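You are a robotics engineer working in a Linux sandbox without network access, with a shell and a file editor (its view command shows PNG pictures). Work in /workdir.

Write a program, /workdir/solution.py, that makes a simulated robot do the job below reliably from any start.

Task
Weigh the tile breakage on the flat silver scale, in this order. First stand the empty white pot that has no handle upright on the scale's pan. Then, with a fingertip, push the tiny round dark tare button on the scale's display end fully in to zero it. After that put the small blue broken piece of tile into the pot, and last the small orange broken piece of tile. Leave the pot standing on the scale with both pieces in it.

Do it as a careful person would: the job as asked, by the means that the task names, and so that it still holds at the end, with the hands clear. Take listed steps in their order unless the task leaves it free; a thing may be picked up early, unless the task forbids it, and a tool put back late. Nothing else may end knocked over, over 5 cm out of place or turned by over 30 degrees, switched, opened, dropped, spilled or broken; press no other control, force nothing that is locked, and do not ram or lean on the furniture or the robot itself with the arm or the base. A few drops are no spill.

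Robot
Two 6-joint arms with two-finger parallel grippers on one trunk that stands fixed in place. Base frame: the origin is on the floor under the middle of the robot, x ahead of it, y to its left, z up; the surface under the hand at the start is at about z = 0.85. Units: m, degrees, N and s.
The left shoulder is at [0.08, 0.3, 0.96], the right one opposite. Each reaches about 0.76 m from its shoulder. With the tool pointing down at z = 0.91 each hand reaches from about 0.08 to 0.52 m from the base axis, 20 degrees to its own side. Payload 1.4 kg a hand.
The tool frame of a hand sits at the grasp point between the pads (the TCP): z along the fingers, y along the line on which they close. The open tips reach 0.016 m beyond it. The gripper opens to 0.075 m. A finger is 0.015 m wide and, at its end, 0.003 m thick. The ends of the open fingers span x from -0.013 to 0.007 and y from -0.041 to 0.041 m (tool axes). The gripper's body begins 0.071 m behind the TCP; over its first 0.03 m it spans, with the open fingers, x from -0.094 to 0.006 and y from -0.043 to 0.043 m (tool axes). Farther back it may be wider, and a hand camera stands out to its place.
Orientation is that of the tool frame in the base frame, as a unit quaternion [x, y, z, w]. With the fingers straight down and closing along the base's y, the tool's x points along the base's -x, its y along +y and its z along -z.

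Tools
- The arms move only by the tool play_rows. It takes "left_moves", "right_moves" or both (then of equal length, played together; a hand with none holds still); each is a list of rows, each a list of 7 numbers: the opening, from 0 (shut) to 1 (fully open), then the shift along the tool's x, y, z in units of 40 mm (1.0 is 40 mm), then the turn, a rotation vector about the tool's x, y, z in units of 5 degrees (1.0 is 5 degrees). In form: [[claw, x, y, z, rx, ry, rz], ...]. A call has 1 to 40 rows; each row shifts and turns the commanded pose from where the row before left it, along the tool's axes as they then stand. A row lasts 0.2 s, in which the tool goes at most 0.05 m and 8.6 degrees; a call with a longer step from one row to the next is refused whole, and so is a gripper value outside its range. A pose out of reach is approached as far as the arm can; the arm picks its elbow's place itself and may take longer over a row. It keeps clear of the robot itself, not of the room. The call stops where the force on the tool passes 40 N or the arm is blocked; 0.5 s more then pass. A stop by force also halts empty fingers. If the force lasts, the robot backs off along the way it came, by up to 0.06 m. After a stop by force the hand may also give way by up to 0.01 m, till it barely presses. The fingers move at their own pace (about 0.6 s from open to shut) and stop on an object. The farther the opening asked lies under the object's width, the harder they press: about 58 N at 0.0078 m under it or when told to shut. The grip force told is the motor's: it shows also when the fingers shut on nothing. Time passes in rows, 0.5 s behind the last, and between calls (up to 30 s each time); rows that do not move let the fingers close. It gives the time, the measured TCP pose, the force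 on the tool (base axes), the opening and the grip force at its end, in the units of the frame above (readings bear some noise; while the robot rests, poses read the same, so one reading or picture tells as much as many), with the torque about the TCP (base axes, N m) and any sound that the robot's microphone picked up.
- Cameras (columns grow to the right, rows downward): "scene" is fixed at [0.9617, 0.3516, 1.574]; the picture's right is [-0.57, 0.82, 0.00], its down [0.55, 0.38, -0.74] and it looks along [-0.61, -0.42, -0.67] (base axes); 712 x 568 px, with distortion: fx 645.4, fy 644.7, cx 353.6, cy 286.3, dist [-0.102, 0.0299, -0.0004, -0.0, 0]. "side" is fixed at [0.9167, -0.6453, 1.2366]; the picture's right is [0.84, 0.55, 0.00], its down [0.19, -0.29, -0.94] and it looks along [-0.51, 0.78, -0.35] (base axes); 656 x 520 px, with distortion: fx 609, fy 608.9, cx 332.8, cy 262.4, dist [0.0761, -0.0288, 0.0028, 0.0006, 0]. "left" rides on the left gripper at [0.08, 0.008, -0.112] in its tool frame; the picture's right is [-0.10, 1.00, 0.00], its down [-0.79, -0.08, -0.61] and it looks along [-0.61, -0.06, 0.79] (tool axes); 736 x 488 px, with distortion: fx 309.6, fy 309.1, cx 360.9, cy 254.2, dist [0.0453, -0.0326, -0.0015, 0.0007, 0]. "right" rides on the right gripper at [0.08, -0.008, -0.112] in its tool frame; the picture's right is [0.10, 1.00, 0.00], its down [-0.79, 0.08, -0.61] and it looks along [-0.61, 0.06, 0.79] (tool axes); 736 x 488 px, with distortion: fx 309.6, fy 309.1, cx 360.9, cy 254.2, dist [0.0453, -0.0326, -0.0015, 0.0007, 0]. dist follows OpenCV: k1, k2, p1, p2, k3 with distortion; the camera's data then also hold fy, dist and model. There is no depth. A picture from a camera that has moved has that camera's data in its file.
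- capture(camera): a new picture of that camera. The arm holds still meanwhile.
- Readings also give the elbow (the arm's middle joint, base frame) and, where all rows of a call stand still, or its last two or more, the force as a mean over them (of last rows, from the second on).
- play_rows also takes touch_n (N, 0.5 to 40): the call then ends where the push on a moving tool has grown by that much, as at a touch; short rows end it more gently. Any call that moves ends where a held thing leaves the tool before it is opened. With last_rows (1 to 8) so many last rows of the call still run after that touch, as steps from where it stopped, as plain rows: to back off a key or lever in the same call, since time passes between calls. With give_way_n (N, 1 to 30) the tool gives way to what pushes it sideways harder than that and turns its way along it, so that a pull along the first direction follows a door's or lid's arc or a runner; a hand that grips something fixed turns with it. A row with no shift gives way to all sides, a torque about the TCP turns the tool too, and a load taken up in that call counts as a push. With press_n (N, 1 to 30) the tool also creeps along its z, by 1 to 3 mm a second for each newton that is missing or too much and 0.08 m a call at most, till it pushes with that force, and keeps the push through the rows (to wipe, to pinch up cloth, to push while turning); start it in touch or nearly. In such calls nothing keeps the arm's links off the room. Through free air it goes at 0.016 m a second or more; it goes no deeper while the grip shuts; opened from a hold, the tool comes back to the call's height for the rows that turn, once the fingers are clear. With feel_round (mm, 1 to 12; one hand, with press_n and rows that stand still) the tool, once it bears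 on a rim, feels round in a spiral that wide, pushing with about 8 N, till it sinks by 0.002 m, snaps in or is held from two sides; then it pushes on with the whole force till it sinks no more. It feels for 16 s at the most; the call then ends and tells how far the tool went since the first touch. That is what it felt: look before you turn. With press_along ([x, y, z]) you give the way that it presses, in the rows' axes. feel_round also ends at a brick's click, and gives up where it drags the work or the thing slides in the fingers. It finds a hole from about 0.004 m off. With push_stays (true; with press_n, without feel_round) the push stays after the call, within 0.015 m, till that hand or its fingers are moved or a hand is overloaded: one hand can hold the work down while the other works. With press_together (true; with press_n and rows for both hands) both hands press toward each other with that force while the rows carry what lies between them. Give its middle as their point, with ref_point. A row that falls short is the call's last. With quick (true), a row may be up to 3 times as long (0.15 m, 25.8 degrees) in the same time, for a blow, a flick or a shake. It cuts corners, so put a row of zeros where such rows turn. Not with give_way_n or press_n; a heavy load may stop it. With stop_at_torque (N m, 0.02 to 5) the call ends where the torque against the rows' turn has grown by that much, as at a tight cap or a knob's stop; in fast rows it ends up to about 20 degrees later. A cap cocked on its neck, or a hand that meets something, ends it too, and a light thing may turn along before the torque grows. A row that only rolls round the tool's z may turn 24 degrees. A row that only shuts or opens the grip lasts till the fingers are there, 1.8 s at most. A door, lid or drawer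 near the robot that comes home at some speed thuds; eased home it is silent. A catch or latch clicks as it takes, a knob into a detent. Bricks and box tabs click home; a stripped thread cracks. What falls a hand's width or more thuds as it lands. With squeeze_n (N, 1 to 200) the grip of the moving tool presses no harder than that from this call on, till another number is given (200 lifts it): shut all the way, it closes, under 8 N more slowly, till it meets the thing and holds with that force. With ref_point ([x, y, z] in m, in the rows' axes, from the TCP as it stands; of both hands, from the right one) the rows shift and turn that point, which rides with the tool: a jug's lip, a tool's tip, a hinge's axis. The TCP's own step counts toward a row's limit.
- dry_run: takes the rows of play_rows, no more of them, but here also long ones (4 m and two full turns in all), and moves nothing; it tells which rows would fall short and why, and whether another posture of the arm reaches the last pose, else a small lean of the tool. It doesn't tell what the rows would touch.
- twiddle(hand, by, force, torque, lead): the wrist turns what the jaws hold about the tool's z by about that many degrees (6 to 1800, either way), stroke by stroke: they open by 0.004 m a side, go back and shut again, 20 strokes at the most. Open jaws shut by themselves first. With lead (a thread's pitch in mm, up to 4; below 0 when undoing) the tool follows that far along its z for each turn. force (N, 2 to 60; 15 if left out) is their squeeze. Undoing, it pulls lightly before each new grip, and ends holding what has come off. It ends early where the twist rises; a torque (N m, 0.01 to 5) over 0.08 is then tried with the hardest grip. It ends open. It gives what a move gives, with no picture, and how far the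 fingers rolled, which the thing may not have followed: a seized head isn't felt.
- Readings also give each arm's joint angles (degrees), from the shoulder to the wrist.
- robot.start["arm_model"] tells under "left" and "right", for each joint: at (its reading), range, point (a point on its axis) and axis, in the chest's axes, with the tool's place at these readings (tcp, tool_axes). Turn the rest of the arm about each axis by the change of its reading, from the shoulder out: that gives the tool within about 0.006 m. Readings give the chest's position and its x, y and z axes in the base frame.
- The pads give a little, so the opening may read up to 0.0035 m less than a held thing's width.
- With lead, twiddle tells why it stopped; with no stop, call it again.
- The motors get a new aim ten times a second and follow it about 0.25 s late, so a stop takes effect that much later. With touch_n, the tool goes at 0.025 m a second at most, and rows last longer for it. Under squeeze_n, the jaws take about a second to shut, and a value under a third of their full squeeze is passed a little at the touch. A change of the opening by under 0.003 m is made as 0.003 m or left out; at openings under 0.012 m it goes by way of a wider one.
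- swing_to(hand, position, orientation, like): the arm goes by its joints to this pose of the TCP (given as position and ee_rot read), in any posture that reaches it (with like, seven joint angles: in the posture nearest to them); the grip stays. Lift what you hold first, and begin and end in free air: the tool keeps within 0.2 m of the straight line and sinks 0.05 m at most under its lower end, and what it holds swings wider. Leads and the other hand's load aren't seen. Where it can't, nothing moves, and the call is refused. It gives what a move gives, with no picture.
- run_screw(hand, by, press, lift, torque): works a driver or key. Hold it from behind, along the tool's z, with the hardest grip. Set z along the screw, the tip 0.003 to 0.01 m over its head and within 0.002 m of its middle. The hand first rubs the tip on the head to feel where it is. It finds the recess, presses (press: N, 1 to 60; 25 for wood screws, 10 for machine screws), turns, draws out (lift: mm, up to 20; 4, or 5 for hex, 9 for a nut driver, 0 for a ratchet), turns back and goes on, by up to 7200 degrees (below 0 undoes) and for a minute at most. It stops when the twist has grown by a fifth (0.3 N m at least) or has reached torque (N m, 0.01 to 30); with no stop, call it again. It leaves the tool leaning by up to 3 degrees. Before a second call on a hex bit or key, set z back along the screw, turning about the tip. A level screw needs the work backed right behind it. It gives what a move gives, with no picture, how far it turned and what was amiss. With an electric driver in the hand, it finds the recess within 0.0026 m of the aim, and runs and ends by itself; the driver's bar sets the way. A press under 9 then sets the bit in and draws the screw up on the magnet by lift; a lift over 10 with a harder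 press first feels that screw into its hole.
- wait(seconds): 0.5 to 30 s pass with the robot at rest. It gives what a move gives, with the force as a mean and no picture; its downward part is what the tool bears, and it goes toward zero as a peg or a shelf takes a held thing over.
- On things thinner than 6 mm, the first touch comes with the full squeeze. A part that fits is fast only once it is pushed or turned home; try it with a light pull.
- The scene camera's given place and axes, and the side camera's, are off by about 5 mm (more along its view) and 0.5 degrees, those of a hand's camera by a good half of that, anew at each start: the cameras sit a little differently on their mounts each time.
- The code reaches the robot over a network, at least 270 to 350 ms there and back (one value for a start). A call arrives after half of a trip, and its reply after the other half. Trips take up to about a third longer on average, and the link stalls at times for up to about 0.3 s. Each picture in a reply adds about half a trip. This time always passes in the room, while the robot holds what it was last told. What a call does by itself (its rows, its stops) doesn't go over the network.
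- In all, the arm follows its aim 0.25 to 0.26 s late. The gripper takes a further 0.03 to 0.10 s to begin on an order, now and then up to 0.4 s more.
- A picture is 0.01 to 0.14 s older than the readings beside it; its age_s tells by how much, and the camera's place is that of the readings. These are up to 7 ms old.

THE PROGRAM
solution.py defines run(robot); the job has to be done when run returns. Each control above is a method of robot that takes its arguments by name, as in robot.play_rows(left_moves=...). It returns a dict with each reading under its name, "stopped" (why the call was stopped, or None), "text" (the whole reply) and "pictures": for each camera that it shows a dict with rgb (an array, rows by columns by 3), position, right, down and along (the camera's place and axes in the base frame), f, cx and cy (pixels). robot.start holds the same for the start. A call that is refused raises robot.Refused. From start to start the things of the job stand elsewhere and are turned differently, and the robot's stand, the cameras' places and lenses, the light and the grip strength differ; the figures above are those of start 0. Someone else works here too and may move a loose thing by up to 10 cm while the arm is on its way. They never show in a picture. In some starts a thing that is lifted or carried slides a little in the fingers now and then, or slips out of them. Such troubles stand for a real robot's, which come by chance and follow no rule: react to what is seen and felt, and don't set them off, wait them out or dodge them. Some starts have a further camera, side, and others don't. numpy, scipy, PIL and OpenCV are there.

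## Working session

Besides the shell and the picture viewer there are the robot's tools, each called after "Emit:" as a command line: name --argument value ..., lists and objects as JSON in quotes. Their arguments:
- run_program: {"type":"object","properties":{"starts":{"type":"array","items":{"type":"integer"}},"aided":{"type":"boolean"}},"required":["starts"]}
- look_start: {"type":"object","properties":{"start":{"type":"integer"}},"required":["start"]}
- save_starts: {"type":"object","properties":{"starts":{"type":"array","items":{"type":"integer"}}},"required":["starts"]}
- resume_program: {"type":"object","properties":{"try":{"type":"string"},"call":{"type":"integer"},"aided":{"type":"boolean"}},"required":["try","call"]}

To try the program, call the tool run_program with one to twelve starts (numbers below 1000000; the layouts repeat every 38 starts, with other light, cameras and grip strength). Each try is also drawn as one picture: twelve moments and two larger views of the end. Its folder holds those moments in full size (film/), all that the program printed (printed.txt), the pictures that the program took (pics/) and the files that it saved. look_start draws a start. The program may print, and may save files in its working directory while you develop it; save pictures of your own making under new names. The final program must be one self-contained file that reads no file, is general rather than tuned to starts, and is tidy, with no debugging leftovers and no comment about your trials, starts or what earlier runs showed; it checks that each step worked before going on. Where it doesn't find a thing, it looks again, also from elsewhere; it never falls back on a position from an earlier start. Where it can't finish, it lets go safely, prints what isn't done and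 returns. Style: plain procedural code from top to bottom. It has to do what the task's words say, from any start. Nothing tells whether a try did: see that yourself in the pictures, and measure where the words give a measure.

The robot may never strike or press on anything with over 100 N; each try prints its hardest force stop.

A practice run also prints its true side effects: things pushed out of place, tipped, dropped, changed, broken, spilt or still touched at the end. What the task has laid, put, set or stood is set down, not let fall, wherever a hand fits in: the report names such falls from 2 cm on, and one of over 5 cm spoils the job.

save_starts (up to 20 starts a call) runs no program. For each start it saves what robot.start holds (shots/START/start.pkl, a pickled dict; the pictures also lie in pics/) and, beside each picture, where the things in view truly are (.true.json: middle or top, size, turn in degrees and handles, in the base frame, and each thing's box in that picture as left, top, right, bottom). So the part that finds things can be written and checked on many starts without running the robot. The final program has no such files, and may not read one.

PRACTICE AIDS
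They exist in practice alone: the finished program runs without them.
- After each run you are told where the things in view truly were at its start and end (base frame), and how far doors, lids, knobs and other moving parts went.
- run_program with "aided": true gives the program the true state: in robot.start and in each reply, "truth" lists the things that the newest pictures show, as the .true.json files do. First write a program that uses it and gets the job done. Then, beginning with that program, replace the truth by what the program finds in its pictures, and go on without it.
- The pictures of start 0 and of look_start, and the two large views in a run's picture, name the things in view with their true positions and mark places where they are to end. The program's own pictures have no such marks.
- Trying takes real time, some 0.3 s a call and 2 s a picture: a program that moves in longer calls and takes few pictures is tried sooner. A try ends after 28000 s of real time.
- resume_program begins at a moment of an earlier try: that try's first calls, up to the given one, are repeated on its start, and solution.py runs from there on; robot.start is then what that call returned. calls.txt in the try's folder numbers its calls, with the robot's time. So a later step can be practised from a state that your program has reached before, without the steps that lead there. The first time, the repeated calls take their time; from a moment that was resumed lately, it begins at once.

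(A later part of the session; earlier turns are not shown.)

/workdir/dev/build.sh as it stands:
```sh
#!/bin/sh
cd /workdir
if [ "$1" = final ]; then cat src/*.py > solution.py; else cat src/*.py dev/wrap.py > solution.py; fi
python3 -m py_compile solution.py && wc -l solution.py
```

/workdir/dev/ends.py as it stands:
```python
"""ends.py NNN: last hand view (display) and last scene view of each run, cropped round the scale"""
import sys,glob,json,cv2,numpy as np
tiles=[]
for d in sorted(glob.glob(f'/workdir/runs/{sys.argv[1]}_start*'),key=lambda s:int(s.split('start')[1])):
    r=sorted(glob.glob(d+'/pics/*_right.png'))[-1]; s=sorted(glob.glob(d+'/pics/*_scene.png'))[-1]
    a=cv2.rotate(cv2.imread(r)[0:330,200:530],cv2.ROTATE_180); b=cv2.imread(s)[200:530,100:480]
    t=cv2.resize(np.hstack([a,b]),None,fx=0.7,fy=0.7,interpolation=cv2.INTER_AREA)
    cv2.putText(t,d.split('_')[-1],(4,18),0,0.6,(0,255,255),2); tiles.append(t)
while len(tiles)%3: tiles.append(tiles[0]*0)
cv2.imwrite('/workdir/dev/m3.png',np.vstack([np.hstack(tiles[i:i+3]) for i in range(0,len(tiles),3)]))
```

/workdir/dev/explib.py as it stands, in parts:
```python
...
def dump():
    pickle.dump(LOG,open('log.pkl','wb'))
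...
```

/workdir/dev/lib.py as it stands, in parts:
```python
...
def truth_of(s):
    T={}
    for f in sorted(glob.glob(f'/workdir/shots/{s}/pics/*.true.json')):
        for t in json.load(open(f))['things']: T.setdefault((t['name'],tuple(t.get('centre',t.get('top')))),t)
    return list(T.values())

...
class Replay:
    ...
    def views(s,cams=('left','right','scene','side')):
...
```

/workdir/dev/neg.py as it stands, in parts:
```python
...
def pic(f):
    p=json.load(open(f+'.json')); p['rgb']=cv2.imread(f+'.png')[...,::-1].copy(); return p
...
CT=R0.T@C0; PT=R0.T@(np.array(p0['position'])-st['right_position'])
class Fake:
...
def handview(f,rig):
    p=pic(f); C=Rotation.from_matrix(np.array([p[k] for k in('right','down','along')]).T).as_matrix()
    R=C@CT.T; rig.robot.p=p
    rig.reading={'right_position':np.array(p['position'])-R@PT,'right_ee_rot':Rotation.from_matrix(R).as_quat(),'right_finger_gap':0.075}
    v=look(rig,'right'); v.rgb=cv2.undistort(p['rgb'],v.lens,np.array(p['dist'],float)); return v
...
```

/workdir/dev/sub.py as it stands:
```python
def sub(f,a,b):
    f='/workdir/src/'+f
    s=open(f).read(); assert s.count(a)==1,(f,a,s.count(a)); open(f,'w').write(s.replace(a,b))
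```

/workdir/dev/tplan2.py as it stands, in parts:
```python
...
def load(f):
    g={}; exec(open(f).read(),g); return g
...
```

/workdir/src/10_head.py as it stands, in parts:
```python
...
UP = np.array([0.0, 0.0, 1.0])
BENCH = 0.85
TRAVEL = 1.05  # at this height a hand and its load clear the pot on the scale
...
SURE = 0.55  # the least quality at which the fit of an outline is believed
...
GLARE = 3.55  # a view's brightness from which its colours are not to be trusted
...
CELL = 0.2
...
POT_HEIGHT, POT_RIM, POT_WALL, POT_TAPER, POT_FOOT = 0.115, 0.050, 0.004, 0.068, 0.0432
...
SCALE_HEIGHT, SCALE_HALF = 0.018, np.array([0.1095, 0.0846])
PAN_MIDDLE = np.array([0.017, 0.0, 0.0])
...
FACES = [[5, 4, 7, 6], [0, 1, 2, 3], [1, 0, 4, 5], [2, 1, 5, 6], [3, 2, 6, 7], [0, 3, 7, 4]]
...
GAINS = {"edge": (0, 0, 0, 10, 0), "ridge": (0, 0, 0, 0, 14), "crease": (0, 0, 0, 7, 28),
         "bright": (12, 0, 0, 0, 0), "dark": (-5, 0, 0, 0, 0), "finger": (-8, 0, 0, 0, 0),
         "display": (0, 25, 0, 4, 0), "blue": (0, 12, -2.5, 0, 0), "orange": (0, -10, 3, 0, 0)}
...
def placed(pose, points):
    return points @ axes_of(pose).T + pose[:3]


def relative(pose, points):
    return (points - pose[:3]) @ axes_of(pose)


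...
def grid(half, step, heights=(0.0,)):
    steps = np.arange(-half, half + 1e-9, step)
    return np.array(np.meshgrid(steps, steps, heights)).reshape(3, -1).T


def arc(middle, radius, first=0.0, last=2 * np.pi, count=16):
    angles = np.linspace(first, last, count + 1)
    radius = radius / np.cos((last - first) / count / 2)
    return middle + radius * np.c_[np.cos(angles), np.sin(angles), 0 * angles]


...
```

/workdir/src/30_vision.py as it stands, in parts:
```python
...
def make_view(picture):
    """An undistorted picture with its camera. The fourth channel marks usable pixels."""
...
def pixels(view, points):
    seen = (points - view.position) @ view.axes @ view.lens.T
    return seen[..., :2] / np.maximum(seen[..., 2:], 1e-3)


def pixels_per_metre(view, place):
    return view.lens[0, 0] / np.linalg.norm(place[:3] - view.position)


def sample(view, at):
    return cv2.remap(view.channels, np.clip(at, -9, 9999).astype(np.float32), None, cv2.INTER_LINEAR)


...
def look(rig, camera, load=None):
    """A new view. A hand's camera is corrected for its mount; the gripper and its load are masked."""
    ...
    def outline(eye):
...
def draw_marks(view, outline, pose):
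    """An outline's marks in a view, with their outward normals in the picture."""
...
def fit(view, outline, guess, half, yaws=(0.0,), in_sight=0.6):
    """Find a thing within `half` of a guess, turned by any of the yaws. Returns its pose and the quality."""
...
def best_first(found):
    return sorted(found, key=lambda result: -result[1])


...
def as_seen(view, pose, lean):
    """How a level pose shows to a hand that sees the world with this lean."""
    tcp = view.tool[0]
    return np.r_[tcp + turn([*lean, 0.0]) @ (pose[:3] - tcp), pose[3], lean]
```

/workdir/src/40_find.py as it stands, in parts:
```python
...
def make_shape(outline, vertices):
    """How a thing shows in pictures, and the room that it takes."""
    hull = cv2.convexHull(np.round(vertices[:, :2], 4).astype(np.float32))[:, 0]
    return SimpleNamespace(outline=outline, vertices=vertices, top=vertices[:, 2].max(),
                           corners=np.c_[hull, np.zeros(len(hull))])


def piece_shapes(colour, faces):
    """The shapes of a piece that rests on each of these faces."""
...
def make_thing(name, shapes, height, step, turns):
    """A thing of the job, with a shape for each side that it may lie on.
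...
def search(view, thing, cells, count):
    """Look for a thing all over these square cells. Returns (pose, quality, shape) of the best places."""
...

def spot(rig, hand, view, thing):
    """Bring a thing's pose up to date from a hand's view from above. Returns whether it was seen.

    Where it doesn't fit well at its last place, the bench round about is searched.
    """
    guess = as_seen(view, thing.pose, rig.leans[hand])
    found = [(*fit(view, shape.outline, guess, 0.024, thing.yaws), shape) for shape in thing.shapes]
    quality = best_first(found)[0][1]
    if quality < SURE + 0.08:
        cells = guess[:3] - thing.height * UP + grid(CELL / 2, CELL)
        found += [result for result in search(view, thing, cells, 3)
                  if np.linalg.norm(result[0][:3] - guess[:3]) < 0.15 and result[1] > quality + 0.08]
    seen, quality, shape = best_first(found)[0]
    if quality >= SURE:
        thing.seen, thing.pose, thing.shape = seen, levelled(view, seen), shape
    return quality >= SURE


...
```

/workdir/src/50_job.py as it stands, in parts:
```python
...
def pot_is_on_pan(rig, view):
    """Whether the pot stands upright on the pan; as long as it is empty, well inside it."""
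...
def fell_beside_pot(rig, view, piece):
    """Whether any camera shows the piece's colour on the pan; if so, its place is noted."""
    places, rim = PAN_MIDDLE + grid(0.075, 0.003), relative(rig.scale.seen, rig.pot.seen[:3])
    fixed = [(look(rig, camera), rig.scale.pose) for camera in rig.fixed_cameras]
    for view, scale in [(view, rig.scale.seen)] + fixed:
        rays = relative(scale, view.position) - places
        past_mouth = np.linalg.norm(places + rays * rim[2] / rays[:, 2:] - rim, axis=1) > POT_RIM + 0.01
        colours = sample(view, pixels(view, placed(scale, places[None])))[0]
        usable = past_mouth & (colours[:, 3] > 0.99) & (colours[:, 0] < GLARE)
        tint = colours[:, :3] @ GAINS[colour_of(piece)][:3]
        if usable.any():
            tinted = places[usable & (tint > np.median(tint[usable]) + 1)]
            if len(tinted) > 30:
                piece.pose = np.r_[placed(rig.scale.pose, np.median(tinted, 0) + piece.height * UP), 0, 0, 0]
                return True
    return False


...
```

View /workdir/dev/m1.png

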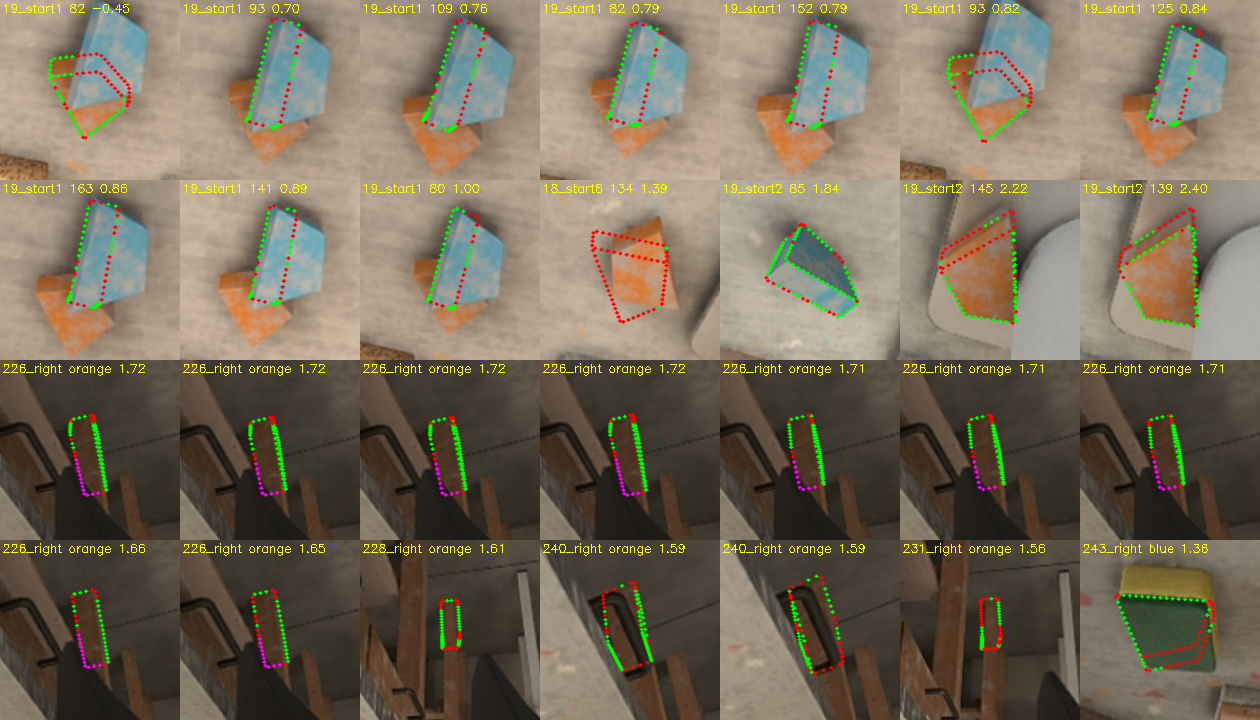

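```bash
cd /workdir && python3 - <<'E'
import sys; sys.path.insert(0,'dev')
from sub import sub
sub('40_find.py','''def spot(rig, hand, view, thing):
    """Bring a thing's pose up to date from a hand's view from above. Returns whether it was seen.

    Where it doesn't fit well at its last place, the bench round about is searched.
    """
    guess = as_seen(view, thing.pose, rig.leans[hand])
    found = [(*fit(view, shape.outline, guess, 0.024, thing.yaws), shape) for shape in thing.shapes]
    quality = best_first(found)[0][1]
    if quality < SURE + 0.08:
        cells = guess[:3] - thing.height * UP + grid(CELL / 2, CELL)
        found += [result for result in search(view, thing, cells, 3)
                  if np.linalg.norm(result[0][:3] - guess[:3]) < 0.15 and result[1] > quality + 0.08]
''','''def stands_out(view, outline, pose):
    """Whether a piece's colour is inside this outline and ends there, as it doesn't on a larger thing."""
    marks = draw_marks(view, lambda eye: [mark for mark in outline(eye) if mark[0] != "crease"], pose)
    middle = marks.at.mean(0)
    inside = sample(view, middle + np.multiply.outer([0.2, 0.4, 0.6], marks.at - middle))
    outside = sample(view, marks.at[None] + 0.005 * pixels_per_metre(view, pose) * marks.normals)
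    inside, outside = (part[part[..., 3] > 0.99, :3] @ marks.gains[0, :3] for part in (inside, outside))
    return min(len(inside), len(outside)) > 0 and np.percentile(inside, 75) > np.percentile(outside, 90) + 1.5


def spot(rig, hand, view, thing):
    """Bring a thing's pose up to date from a hand's view from above. Returns whether it was seen.

    Where it doesn't fit well at its last place, the bench round about is searched.
    """
    def checked(results):
        return [(pose, quality * (thing not in rig.pieces or stands_out(view, shape.outline, pose)), shape)
                for pose, quality, shape in results]

    guess = as_seen(view, thing.pose, rig.leans[hand])
    found = checked((*fit(view, shape.outline, guess, 0.024, thing.yaws), shape) for shape in thing.shapes)
    quality = best_first(found)[0][1]
    if quality < SURE + 0.08:
        cells = guess[:3] - thing.height * UP + grid(CELL / 2, CELL)
        found += [result for result in checked(search(view, thing, cells, 3))
                  if np.linalg.norm(result[0][:3] - guess[:3]) < 0.15 and result[1] > quality + 0.08]
''')
sub('50_job.py','''    fixed = [(look(rig, camera), rig.scale.pose) for camera in rig.fixed_cameras]
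    for view, scale in [(view, rig.scale.seen)] + fixed:
''','''    views = [(view, rig.scale.seen)]
    for camera in rig.fixed_cameras:
        fixed = look(rig, camera)
        pot, quality = fit(fixed, pot_outline, rig.pot.pose, 0.036)
        if quality >= SURE:  # where it shows the pot tells how far this camera is off
            views.append((fixed, rig.scale.pose + np.r_[pot[:3] - rig.pot.pose[:3], 0, 0, 0]))
    for view, scale in views:
''')
E
grep -n "thing not in rig.pieces\|thing in rig.pieces" src/*.py; ls shots | wc -l; ls runs | cut -c1-3 | uniq -c | tail -16
cat > dev/fb2.py <<'E'
"""The beside-the-pot check on the pictures of whole runs: tinted cells per view, with and without the pot's fit."""
import sys; sys.path.insert(0,'/workdir/dev')
from neg import *
def count(view,scale,rim,col):
    places=PAN_MIDDLE+grid(0.075,0.003)
    rays = relative(scale, view.position) - places
    past = np.linalg.norm(places + rays * rim[2] / rays[:, 2:] - rim, axis=1) > POT_RIM + 0.01
    c = sample(view, pixels(view, placed(scale, places[None])))[0]
    us = past & (c[:, 3] > 0.99) & (c[:, 0] < GLARE); t=c[:,:3]@GAINS[col][:3]
    if not us.any(): return 0,0
    x=np.sort(t[us]-np.median(t[us]))
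    return int((x>1).sum()),round(float(x[-min(31,len(x))]),2)
def one(dd):
    n=int(dd.split('start')[1]); fs=[f[:-4] for f in sorted(glob.glob(dd+'/pics/*.png'))]
    sc=[t for t in truth_of(n%38) if t['name']=='kitchen scale'][0]
    rig=SimpleNamespace(robot=Fake(),arms={'right':0},mounts={'right':SimpleNamespace(pose=np.zeros(6),quality=0.)},leans={'right':np.zeros(2)},pieces=[])
    rim=arc(0*UP,POT_RIM+POT_WALL/2)[:-1]
    rig.pot=make_thing('pot',[make_shape(pot_outline,rim)],POT_HEIGHT,0.003,1)
    rig.scale=make_thing('scale',[make_shape(scale_outline,rim)],SCALE_HEIGHT,0.008,36)
    out=[]; k=0
    for i,f in enumerate(fs):
        if f.endswith('scene') and int(f.split('/')[-1][:3])>40 and fs[i-1].endswith('right') and int(f.split('/')[-1][:3])-int(fs[i-1].split('/')[-1][:3])==1:
            v=handview(fs[i-1],rig); rig.scale.pose=np.r_[sc['centre'][:2],0.868,0,0,0]
            if not spot(rig,'right',v,rig.scale): continue
            rig.leans['right']=rig.scale.seen[4:]
            if not pot_is_on_pan.__call__(SimpleNamespace(**{**vars(rig),'pot_empty':False}),v): continue
            col=('blue','orange')[min(k,1)]; k+=1
            r=relative(rig.scale.seen,rig.pot.seen[:3]); name=dd.split('/')[-1]
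            out.append((name,'right',col,1,0,count(v,rig.scale.seen,r,col),count(v,rig.scale.seen,r,col)))
            for g in fs[i:i+2]:
                if g.endswith(('scene','side')):
                    w=make_view(pic(g)); p,q=fit(w,pot_outline,rig.pot.pose,0.036); sh=p[:3]-rig.pot.pose[:3]
                    out.append((name,g.split('/')[-1],col,round(float(q),2),round(float(np.linalg.norm(sh)),3),count(w,rig.scale.pose,r,col),count(w,rig.scale.pose+np.r_[sh,0,0,0],r,col)))
    return out
if __name__=='__main__':
    ds=sum([sorted(glob.glob('/workdir/runs/'+a+'*')) for a in sys.argv[1:]],[])
    with Pool(2) as P: R=sum(P.map(one,ds),[])
    pickle.dump(R,open('/workdir/dev/fb2.pkl','wb'))
    F=[r for r in R if r[1]!='right']
    print(len(ds),len(R),len(F),'q',np.percentile([r[3] for r in F],[0,2,5,10,50]),'shift',np.percentile([r[4] for r in F if r[3]>=SURE],[50,90,99,100]))
    print('low q'); [print(' ',*r) for r in sorted(F,key=lambda r:r[3])[:8]]
    print('old'); [print(' ',*r) for r in sorted(R,key=lambda r:-r[5][1])[:10]]
    print('new'); [print(' ',*r) for r in sorted([r for r in R if r[3]>=SURE],key=lambda r:-r[6][1])[:12]]
E
time python3 dev/fb2.py 022 023 024 025 028 031 016_start194 019_start2
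```

```text
src/40_find.py:84:        return [(pose, quality * (thing not in rig.pieces or stands_out(view, shape.outline, pose)), shape)
src/40_find.py:111:    slant, least_tilt = (0.28, 20) if thing in rig.pieces else (0.36, 26)
src/40_find.py:130:            if thing not in rig.pieces:
38
     10 016
      4 017
      4 018
      4 019
     10 020
     10 021
     12 022
     12 023
      7 024
      7 025
      1 026
      6 027
     12 028
      1 029
      6 030
     12 031
64 399 266 q [0.61 0.7  0.8  0.85 0.93] shift [0.009 0.02  0.027 0.028]
low q
  023_start319 156_scene blue 0.61 0.007 (0, 0.18) (0, 0.21)
  023_start319 193_scene orange 0.61 0.006 (0, 0.16) (0, 0.17)
  028_start411 145_scene orange 0.68 0.007 (0, 0.29) (0, 0.28)
  022_start305 114_side blue 0.69 0.012 (0, 0.33) (0, 0.26)
  024_start329 158_scene blue 0.7 0.008 (0, 0.15) (0, 0.16)
  024_start329 194_scene orange 0.7 0.008 (0, 0.41) (0, 0.42)
  028_start411 110_scene blue 0.7 0.007 (0, 0.17) (0, 0.17)
  022_start305 149_side orange 0.71 0.012 (0, 0.31) (0, 0.31)
old
  019_start2 right orange 1 0 (275, 3.16) (275, 3.16)
  019_start2 right orange 1 0 (272, 3.05) (272, 3.05)
  019_start2 164_scene orange 0.95 0.02 (57, 2.16) (89, 2.83)
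  019_start2 170_scene orange 0.96 0.02 (54, 2.14) (88, 2.72)
  031_start541 348_scene orange 0.98 0.027 (39, 1.44) (0, 0.41)
  031_start541 423_scene orange 0.98 0.027 (38, 1.4) (0, 0.41)
  031_start541 202_scene orange 0.98 0.026 (37, 1.39) (0, 0.39)
  031_start541 304_scene orange 0.98 0.028 (37, 1.37) (0, 0.4)
  031_start541 397_scene orange 0.98 0.026 (36, 1.37) (0, 0.4)
  031_start541 251_scene orange 0.98 0.027 (36, 1.35) (0, 0.4)
new
  019_start2 right orange 1 0 (275, 3.16) (275, 3.16)
  019_start2 right orange 1 0 (272, 3.05) (272, 3.05)
  019_start2 164_scene orange 0.95 0.02 (57, 2.16) (89, 2.83)
  019_start2 170_scene orange 0.96 0.02 (54, 2.14) (88, 2.72)
  019_start2 165_side orange 0.92 0.007 (17, 0.34) (29, 0.94)
  019_start2 171_side orange 0.92 0.007 (15, 0.33) (27, 0.85)
  023_start327 107_side blue 0.91 0.011 (0, 0.64) (0, 0.65)
  031_start539 115_side blue 0.89 0.006 (0, 0.63) (0, 0.63)
  024_start334 right blue 1 0 (0, 0.62) (0, 0.62)
  028_start387 116_side blue 0.96 0.007 (0, 0.59) (0, 0.6)
  028_start415 150_side blue 0.96 0.006 (0, 0.59) (0, 0.59)
  025_start337 124_side blue 0.91 0.008 (0, 0.58) (0, 0.57)
real	1m17.669s
user	2m20.340s
sys	0m1.431s
```

```bash
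cd /workdir && cat > dev/so.py <<'E'
import sys; sys.path.insert(0,'/workdir/dev')
from neg import *
def contrast(view, outline, pose):
    marks = draw_marks(view, lambda eye: [mark for mark in outline(eye) if mark[0] != "crease"], pose)
    middle = marks.at.mean(0)
    inside = sample(view, middle + np.multiply.outer([0.2, 0.4, 0.6], marks.at - middle))
    outside = sample(view, marks.at[None] + 0.005 * pixels_per_metre(view, pose) * marks.normals)
    inside, outside = (part[part[..., 3] > 0.99, :3] @ marks.gains[0, :3] for part in (inside, outside))
    return float(np.percentile(inside, 75) - np.percentile(outside, 90))
def one(dd):
    n=int(dd.split('start')[1]); fs=[f[:-4] for f in sorted(glob.glob(dd+'/pics/*_right.png'))][1:]
    tr=[t for t in truth_of(n%38) if t['name'].startswith('broken')]
    rig=SimpleNamespace(robot=Fake(),arms={'right':0},mounts={'right':SimpleNamespace(pose=np.zeros(6),quality=0.)})
    handview(fs[0],rig); out=[]
    for f in fs[:40]:
        p=json.load(open(f+'.json')); C=np.array([p[k] for k in('right','down','along')]).T; R=C@CT.T
        pos=np.array(p['position']); ray=R@[-0.28,0,1]; c=pos+ray*(BENCH-pos[2])/ray[2]
        if abs((pos-R@PT)[2]-TRAVEL)>0.025: continue
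        for t in tr:
            if np.linalg.norm(c[:2]-t['centre'][:2])<0.035:
                v=handview(f,rig); g=np.r_[t['centre'][:2],0.868,0,0,0]; res=[]
                for col in('blue','orange'):
                    sh=piece_shapes(col,FACES[:2])[0]
                    res.append((*fit(v,sh.outline,g,0.024,np.arange(18)*np.pi/9),col,sh))
                pp,q,col,sh=best_first(res)[0]
                if q>=0.5: out.append((dd.split('/')[-1],f[-9:],col,round(float(q),2),round(contrast(v,sh.outline,pp),2),bool(stands_out(v,sh.outline,pp))))
    return out
if __name__=='__main__':
    ds=sum([sorted(glob.glob('/workdir/runs/'+a+'*')) for a in sys.argv[1:]],[])
    with Pool(2) as P: R=sum(P.map(one,ds),[])
    print(len(R),np.percentile([r[4] for r in R],[0,5,50]),np.percentile([r[3] for r in R],[0,5,50]))
    for r in sorted(R,key=lambda r:r[4])[:10]: print(*r)
E
time python3 dev/so.py 022 023 024 025 028 031; cat dev/force_drop.py
```

```text
124 [2.59   2.7315 3.295 ] [0.65   0.6715 0.76  ]
031_start541 162_right orange 0.69 2.59 True
031_start543 077_right blue 0.76 2.63 True
024_start333 110_right orange 0.72 2.65 True
024_start330 116_right orange 0.71 2.68 True
031_start537 129_right blue 0.81 2.7 True
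023_start317 109_right orange 0.79 2.71 True
022_start309 132_right blue 0.81 2.73 True
022_start311 074_right blue 0.76 2.74 True
022_start315 094_right blue 0.76 2.75 True
025_start341 075_right blue 0.78 2.77 True

_lp=lower_piece; _done=set()
def lower_piece(rig,piece):
    if piece.name not in _done:
        _done.add(piece.name)
        p,a=tool_pose(rig,'right')
        t=rig.pot.pose[:3]+(0.085 if piece.name.startswith('orange') else 0.095)*unit((p-rig.pot.pose[:3])*[1,1,0]); t[2]=p[2]
        travel(rig,'right',t,tool_axes(bearing(rig,'right',t),0.5))
        set_fingers(rig,'right',OPEN); set_fingers(rig,'right',0.0)
        raise Setback('TEST drop')
    return _lp(rig,piece)
ROUNDS=10
real	0m38.968s
user	1m14.646s
sys	0m1.287s
```

```bash
cd /workdir && cat src/*.py dev/force_drop.py dev/wrap.py > solution.py && python3 -m py_compile solution.py && echo ok
```

```text
ok
```

Emit:
run_program --starts '[2,541,7]' --aided true

```text
start 2: the program ran to its end; ended at 297 s after 163 calls; force stops 0; side effects: none; picture: runs/032_start2/film.png
truly, at the start (base frame, m): mixing pot middle [0.503, 0.111, 0.908], turned -128.0 degrees; kitchen scale pan top [0.508, -0.1, 0.868], turned -90.0 degrees; kitchen scale tare button middle [0.404, -0.155, 0.869], slid to -0.0 (shut 0.0, open 0.002); broken tile piece middle [0.428, -0.254, 0.859], turned -174.0 degrees; broken tile piece middle [0.547, -0.306, 0.859], turned -107.0 degrees; kitchen scale middle [0.49, -0.1, 0.859], turned -90.0 degrees; tool drawer middle [0.588, 0.425, 0.698], slid to 0.0 (shut 0.0, open 0.36); cloth drawer middle [0.588, -0.12, 0.698], slid to 0.0 (shut 0.0, open 0.36); sanding block middle [0.7, -0.42, 0.865], turned -5.0 degrees; flower tile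 middle [0.72, -0.2, 0.859], turned -92.0 degrees; hand mould middle [0.74, 0.27, 0.867], turned -90.0 degrees; unpressed blue-faced cake middle [0.72, 0.5, 0.863], turned -87.0 degrees; sponge middle [0.69, -0.55, 0.866]; sample drawer middle [0.588, -0.59, 0.698], slid to 0.0 (shut 0.0, open 0.36); ring stencil middle [0.73, 0.05, 0.883], turned -86.0 degrees
truly, at the end (base frame, m): mixing pot middle [0.516, -0.099, 0.926], turned -148.0 degrees; kitchen scale pan top [0.508, -0.1, 0.868], turned -90.0 degrees; kitchen scale tare button middle [0.404, -0.155, 0.869], slid to -0.0 (shut 0.0, open 0.002); broken tile piece middle [0.527, -0.106, 0.881], turned -101.0 degrees; broken tile piece middle [0.539, -0.174, 0.877], turned 180.0 degrees; paint brush middle [0.52, -0.75, 0.858], turned -85.0 degrees; kitchen scale middle [0.49, -0.1, 0.859], turned -90.0 degrees
truly, parts that move: kitchen scale tare button slides from 0 (shut) to 2 (open) mm: -0 at the start, -0 to 2 on the way, -0 at the end; tool drawer slides from 0 (shut) to 360 (open) mm: 0 at the start, 0 to 0 on the way, 0 at the end; cloth drawer slides from 0 (shut) to 360 (open) mm: 0 at the start, 0 to 0 on the way, 0 at the end; sample drawer slides from 0 (shut) to 360 (open) mm: 0 at the start, 0 to 0 on the way, 0 at the end
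Setback: TEST drop
Setback: TEST drop
Setback: the fingers cannot get at the orange piece
Setback: the fingers cannot get at the orange piece
Setback: the fingers cannot get at the orange piece
Setback: the fingers cannot get at the orange piece
Setback: the fingers cannot get at the orange piece
Not done: put the orange piece into the pot

start 541: the program ran to its end; ended at 320 s after 169 calls; force stops 0; side effects: none; picture: runs/032_start541/film.png
truly, at the start (base frame, m): mixing pot middle [0.468, 0.081, 0.908], turned 78.0 degrees; kitchen scale pan top [0.558, -0.1, 0.868], turned -90.0 degrees; kitchen scale tare button middle [0.454, -0.155, 0.869], slid to -0.0 (shut 0.0, open 0.002); broken tile piece middle [0.506, -0.339, 0.859], turned -76.0 degrees; broken tile piece middle [0.627, -0.364, 0.859], turned 151.0 degrees; kitchen scale middle [0.54, -0.1, 0.859], turned -90.0 degrees; tool drawer middle [0.638, 0.425, 0.698], slid to 0.0 (shut 0.0, open 0.36); cloth drawer middle [0.638, -0.12, 0.698], slid to 0.0 (shut 0.0, open 0.36); sanding block middle [0.75, -0.42, 0.865], turned -5.0 degrees; flower tile middle [0.77, -0.2, 0.859], turned -92.0 degrees; hand mould middle [0.79, 0.27, 0.867], turned -90.0 degrees; sample drawer middle [0.638, -0.59, 0.698], slid to 0.0 (shut 0.0, open 0.36); unpressed blue-faced cake middle [0.77, 0.5, 0.863], turned -87.0 degrees; sponge middle [0.74, -0.55, 0.866]
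truly, at the end (base frame, m): mixing pot middle [0.562, -0.096, 0.926], turned 61.0 degrees; kitchen scale pan top [0.558, -0.1, 0.868], turned -90.0 degrees; kitchen scale tare button middle [0.454, -0.155, 0.869], slid to -0.0 (shut 0.0, open 0.002); broken tile piece middle [0.563, -0.092, 0.881], turned 17.0 degrees; broken tile piece middle [0.577, -0.152, 0.889], turned -177.0 degrees
truly, parts that move: kitchen scale tare button slides from 0 (shut) to 2 (open) mm: -0 at the start, -0 to 2 on the way, -0 at the end; tool drawer slides from 0 (shut) to 360 (open) mm: 0 at the start, 0 to 0 on the way, 0 at the end; cloth drawer slides from 0 (shut) to 360 (open) mm: 0 at the start, 0 to 0 on the way, 0 at the end; sample drawer slides from 0 (shut) to 360 (open) mm: 0 at the start, 0 to 0 on the way, 0 at the end
Setback: TEST drop
Setback: TEST drop
Setback: the fingers cannot get at the orange piece
Setback: the fingers cannot get at the orange piece
Setback: the fingers cannot get at the orange piece
Setback: the fingers cannot get at the orange piece
Setback: the fingers cannot get at the orange piece
Not done: put the orange piece into the pot

start 7: the program ran to its end; ended at 299 s after 181 calls; force stops 0; side effects: none; picture: runs/032_start7/film.png
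truly, at the start (base frame, m): mixing pot middle [0.521, 0.167, 0.908], turned 4.0 degrees; kitchen scale pan top [0.558, -0.1, 0.868], turned -90.0 degrees; kitchen scale tare button middle [0.454, -0.155, 0.869], slid to -0.0 (shut 0.0, open 0.002); broken tile piece middle [0.512, -0.234, 0.859], turned 100.0 degrees; broken tile piece middle [0.654, -0.336, 0.859], turned 19.0 degrees; kitchen scale middle [0.54, -0.1, 0.859], turned -90.0 degrees; tool drawer middle [0.638, 0.425, 0.698], slid to 0.0 (shut 0.0, open 0.36); cloth drawer middle [0.638, -0.12, 0.698], slid to 0.0 (shut 0.0, open 0.36); sanding block middle [0.75, -0.42, 0.865], turned -5.0 degrees; flower tile middle [0.77, -0.2, 0.859], turned -92.0 degrees; hand mould middle [0.79, 0.27, 0.867], turned -90.0 degrees; sample drawer middle [0.638, -0.59, 0.698], slid to 0.0 (shut 0.0, open 0.36); unpressed blue-faced cake middle [0.77, 0.5, 0.863], turned -87.0 degrees; sponge middle [0.74, -0.55, 0.866]
truly, at the end (base frame, m): mixing pot middle [0.573, -0.091, 0.926], turned -17.0 degrees; kitchen scale pan top [0.558, -0.1, 0.868], turned -90.0 degrees; kitchen scale tare button middle [0.454, -0.155, 0.869], slid to -0.0 (shut 0.0, open 0.002); broken tile piece middle [0.581, -0.077, 0.899], turned -57.0 degrees
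truly, parts that move: kitchen scale tare button slides from 0 (shut) to 2 (open) mm: -0 at the start, -0 to 2 on the way, -0 at the end; tool drawer slides from 0 (shut) to 360 (open) mm: 0 at the start, 0 to 0 on the way, 0 at the end; cloth drawer slides from 0 (shut) to 360 (open) mm: 0 at the start, 0 to 0 on the way, 0 at the end; sample drawer slides from 0 (shut) to 360 (open) mm: 0 at the start, 0 to 0 on the way, 0 at the end
Setback: TEST drop
Setback: TEST drop
```

```bash
cd /workdir && dev/build.sh final && cp solution.py dev/final_v4.py && awk '{ if (length($0) > m) m = length($0) } END { print m }' solution.py && python3 dev/ends.py 032 && grep -h "fell_beside\|spot orange\|spot blue" runs/032_start7/notes.txt | cut -c1-120 | head -60
```

```text
1082 solution.py
112
[86] fit fell_beside_pot pot q 0.84 moved [4.6, -13.6, 6.3] yaw -0.0 lean [0.4, 0.1]
[87] fit fell_beside_pot pot q 0.93 moved [-2.1, -2.4, 4.9] yaw -0.0 lean [-0.0, -0.1]
[87] fell_beside_pot True
[119] fit fell_beside_pot pot q 0.83 moved [5.6, -14.6, 6.9] yaw -0.0 lean [0.2, 0.1]
[120] fit fell_beside_pot pot q 0.94 moved [-1.1, -2.2, 4.6] yaw -0.0 lean [-0.0, -0.1]
[120] fell_beside_pot False
[143] fit fell_beside_pot pot q 0.81 moved [5.2, -13.8, 6.2] yaw -0.0 lean [0.5, 0.3]
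[144] fit fell_beside_pot pot q 0.95 moved [-1.5, -2.3, 4.4] yaw -0.0 lean [0.0, -0.0]
[144] fell_beside_pot True
[179] fit fell_beside_pot pot q 0.84 moved [6.0, -14.1, 6.6] yaw -0.0 lean [0.3, 0.1]
[180] fit fell_beside_pot pot q 0.95 moved [-0.3, -1.7, 4.6] yaw -0.0 lean [0.0, -0.1]
[180] fell_beside_pot False
```

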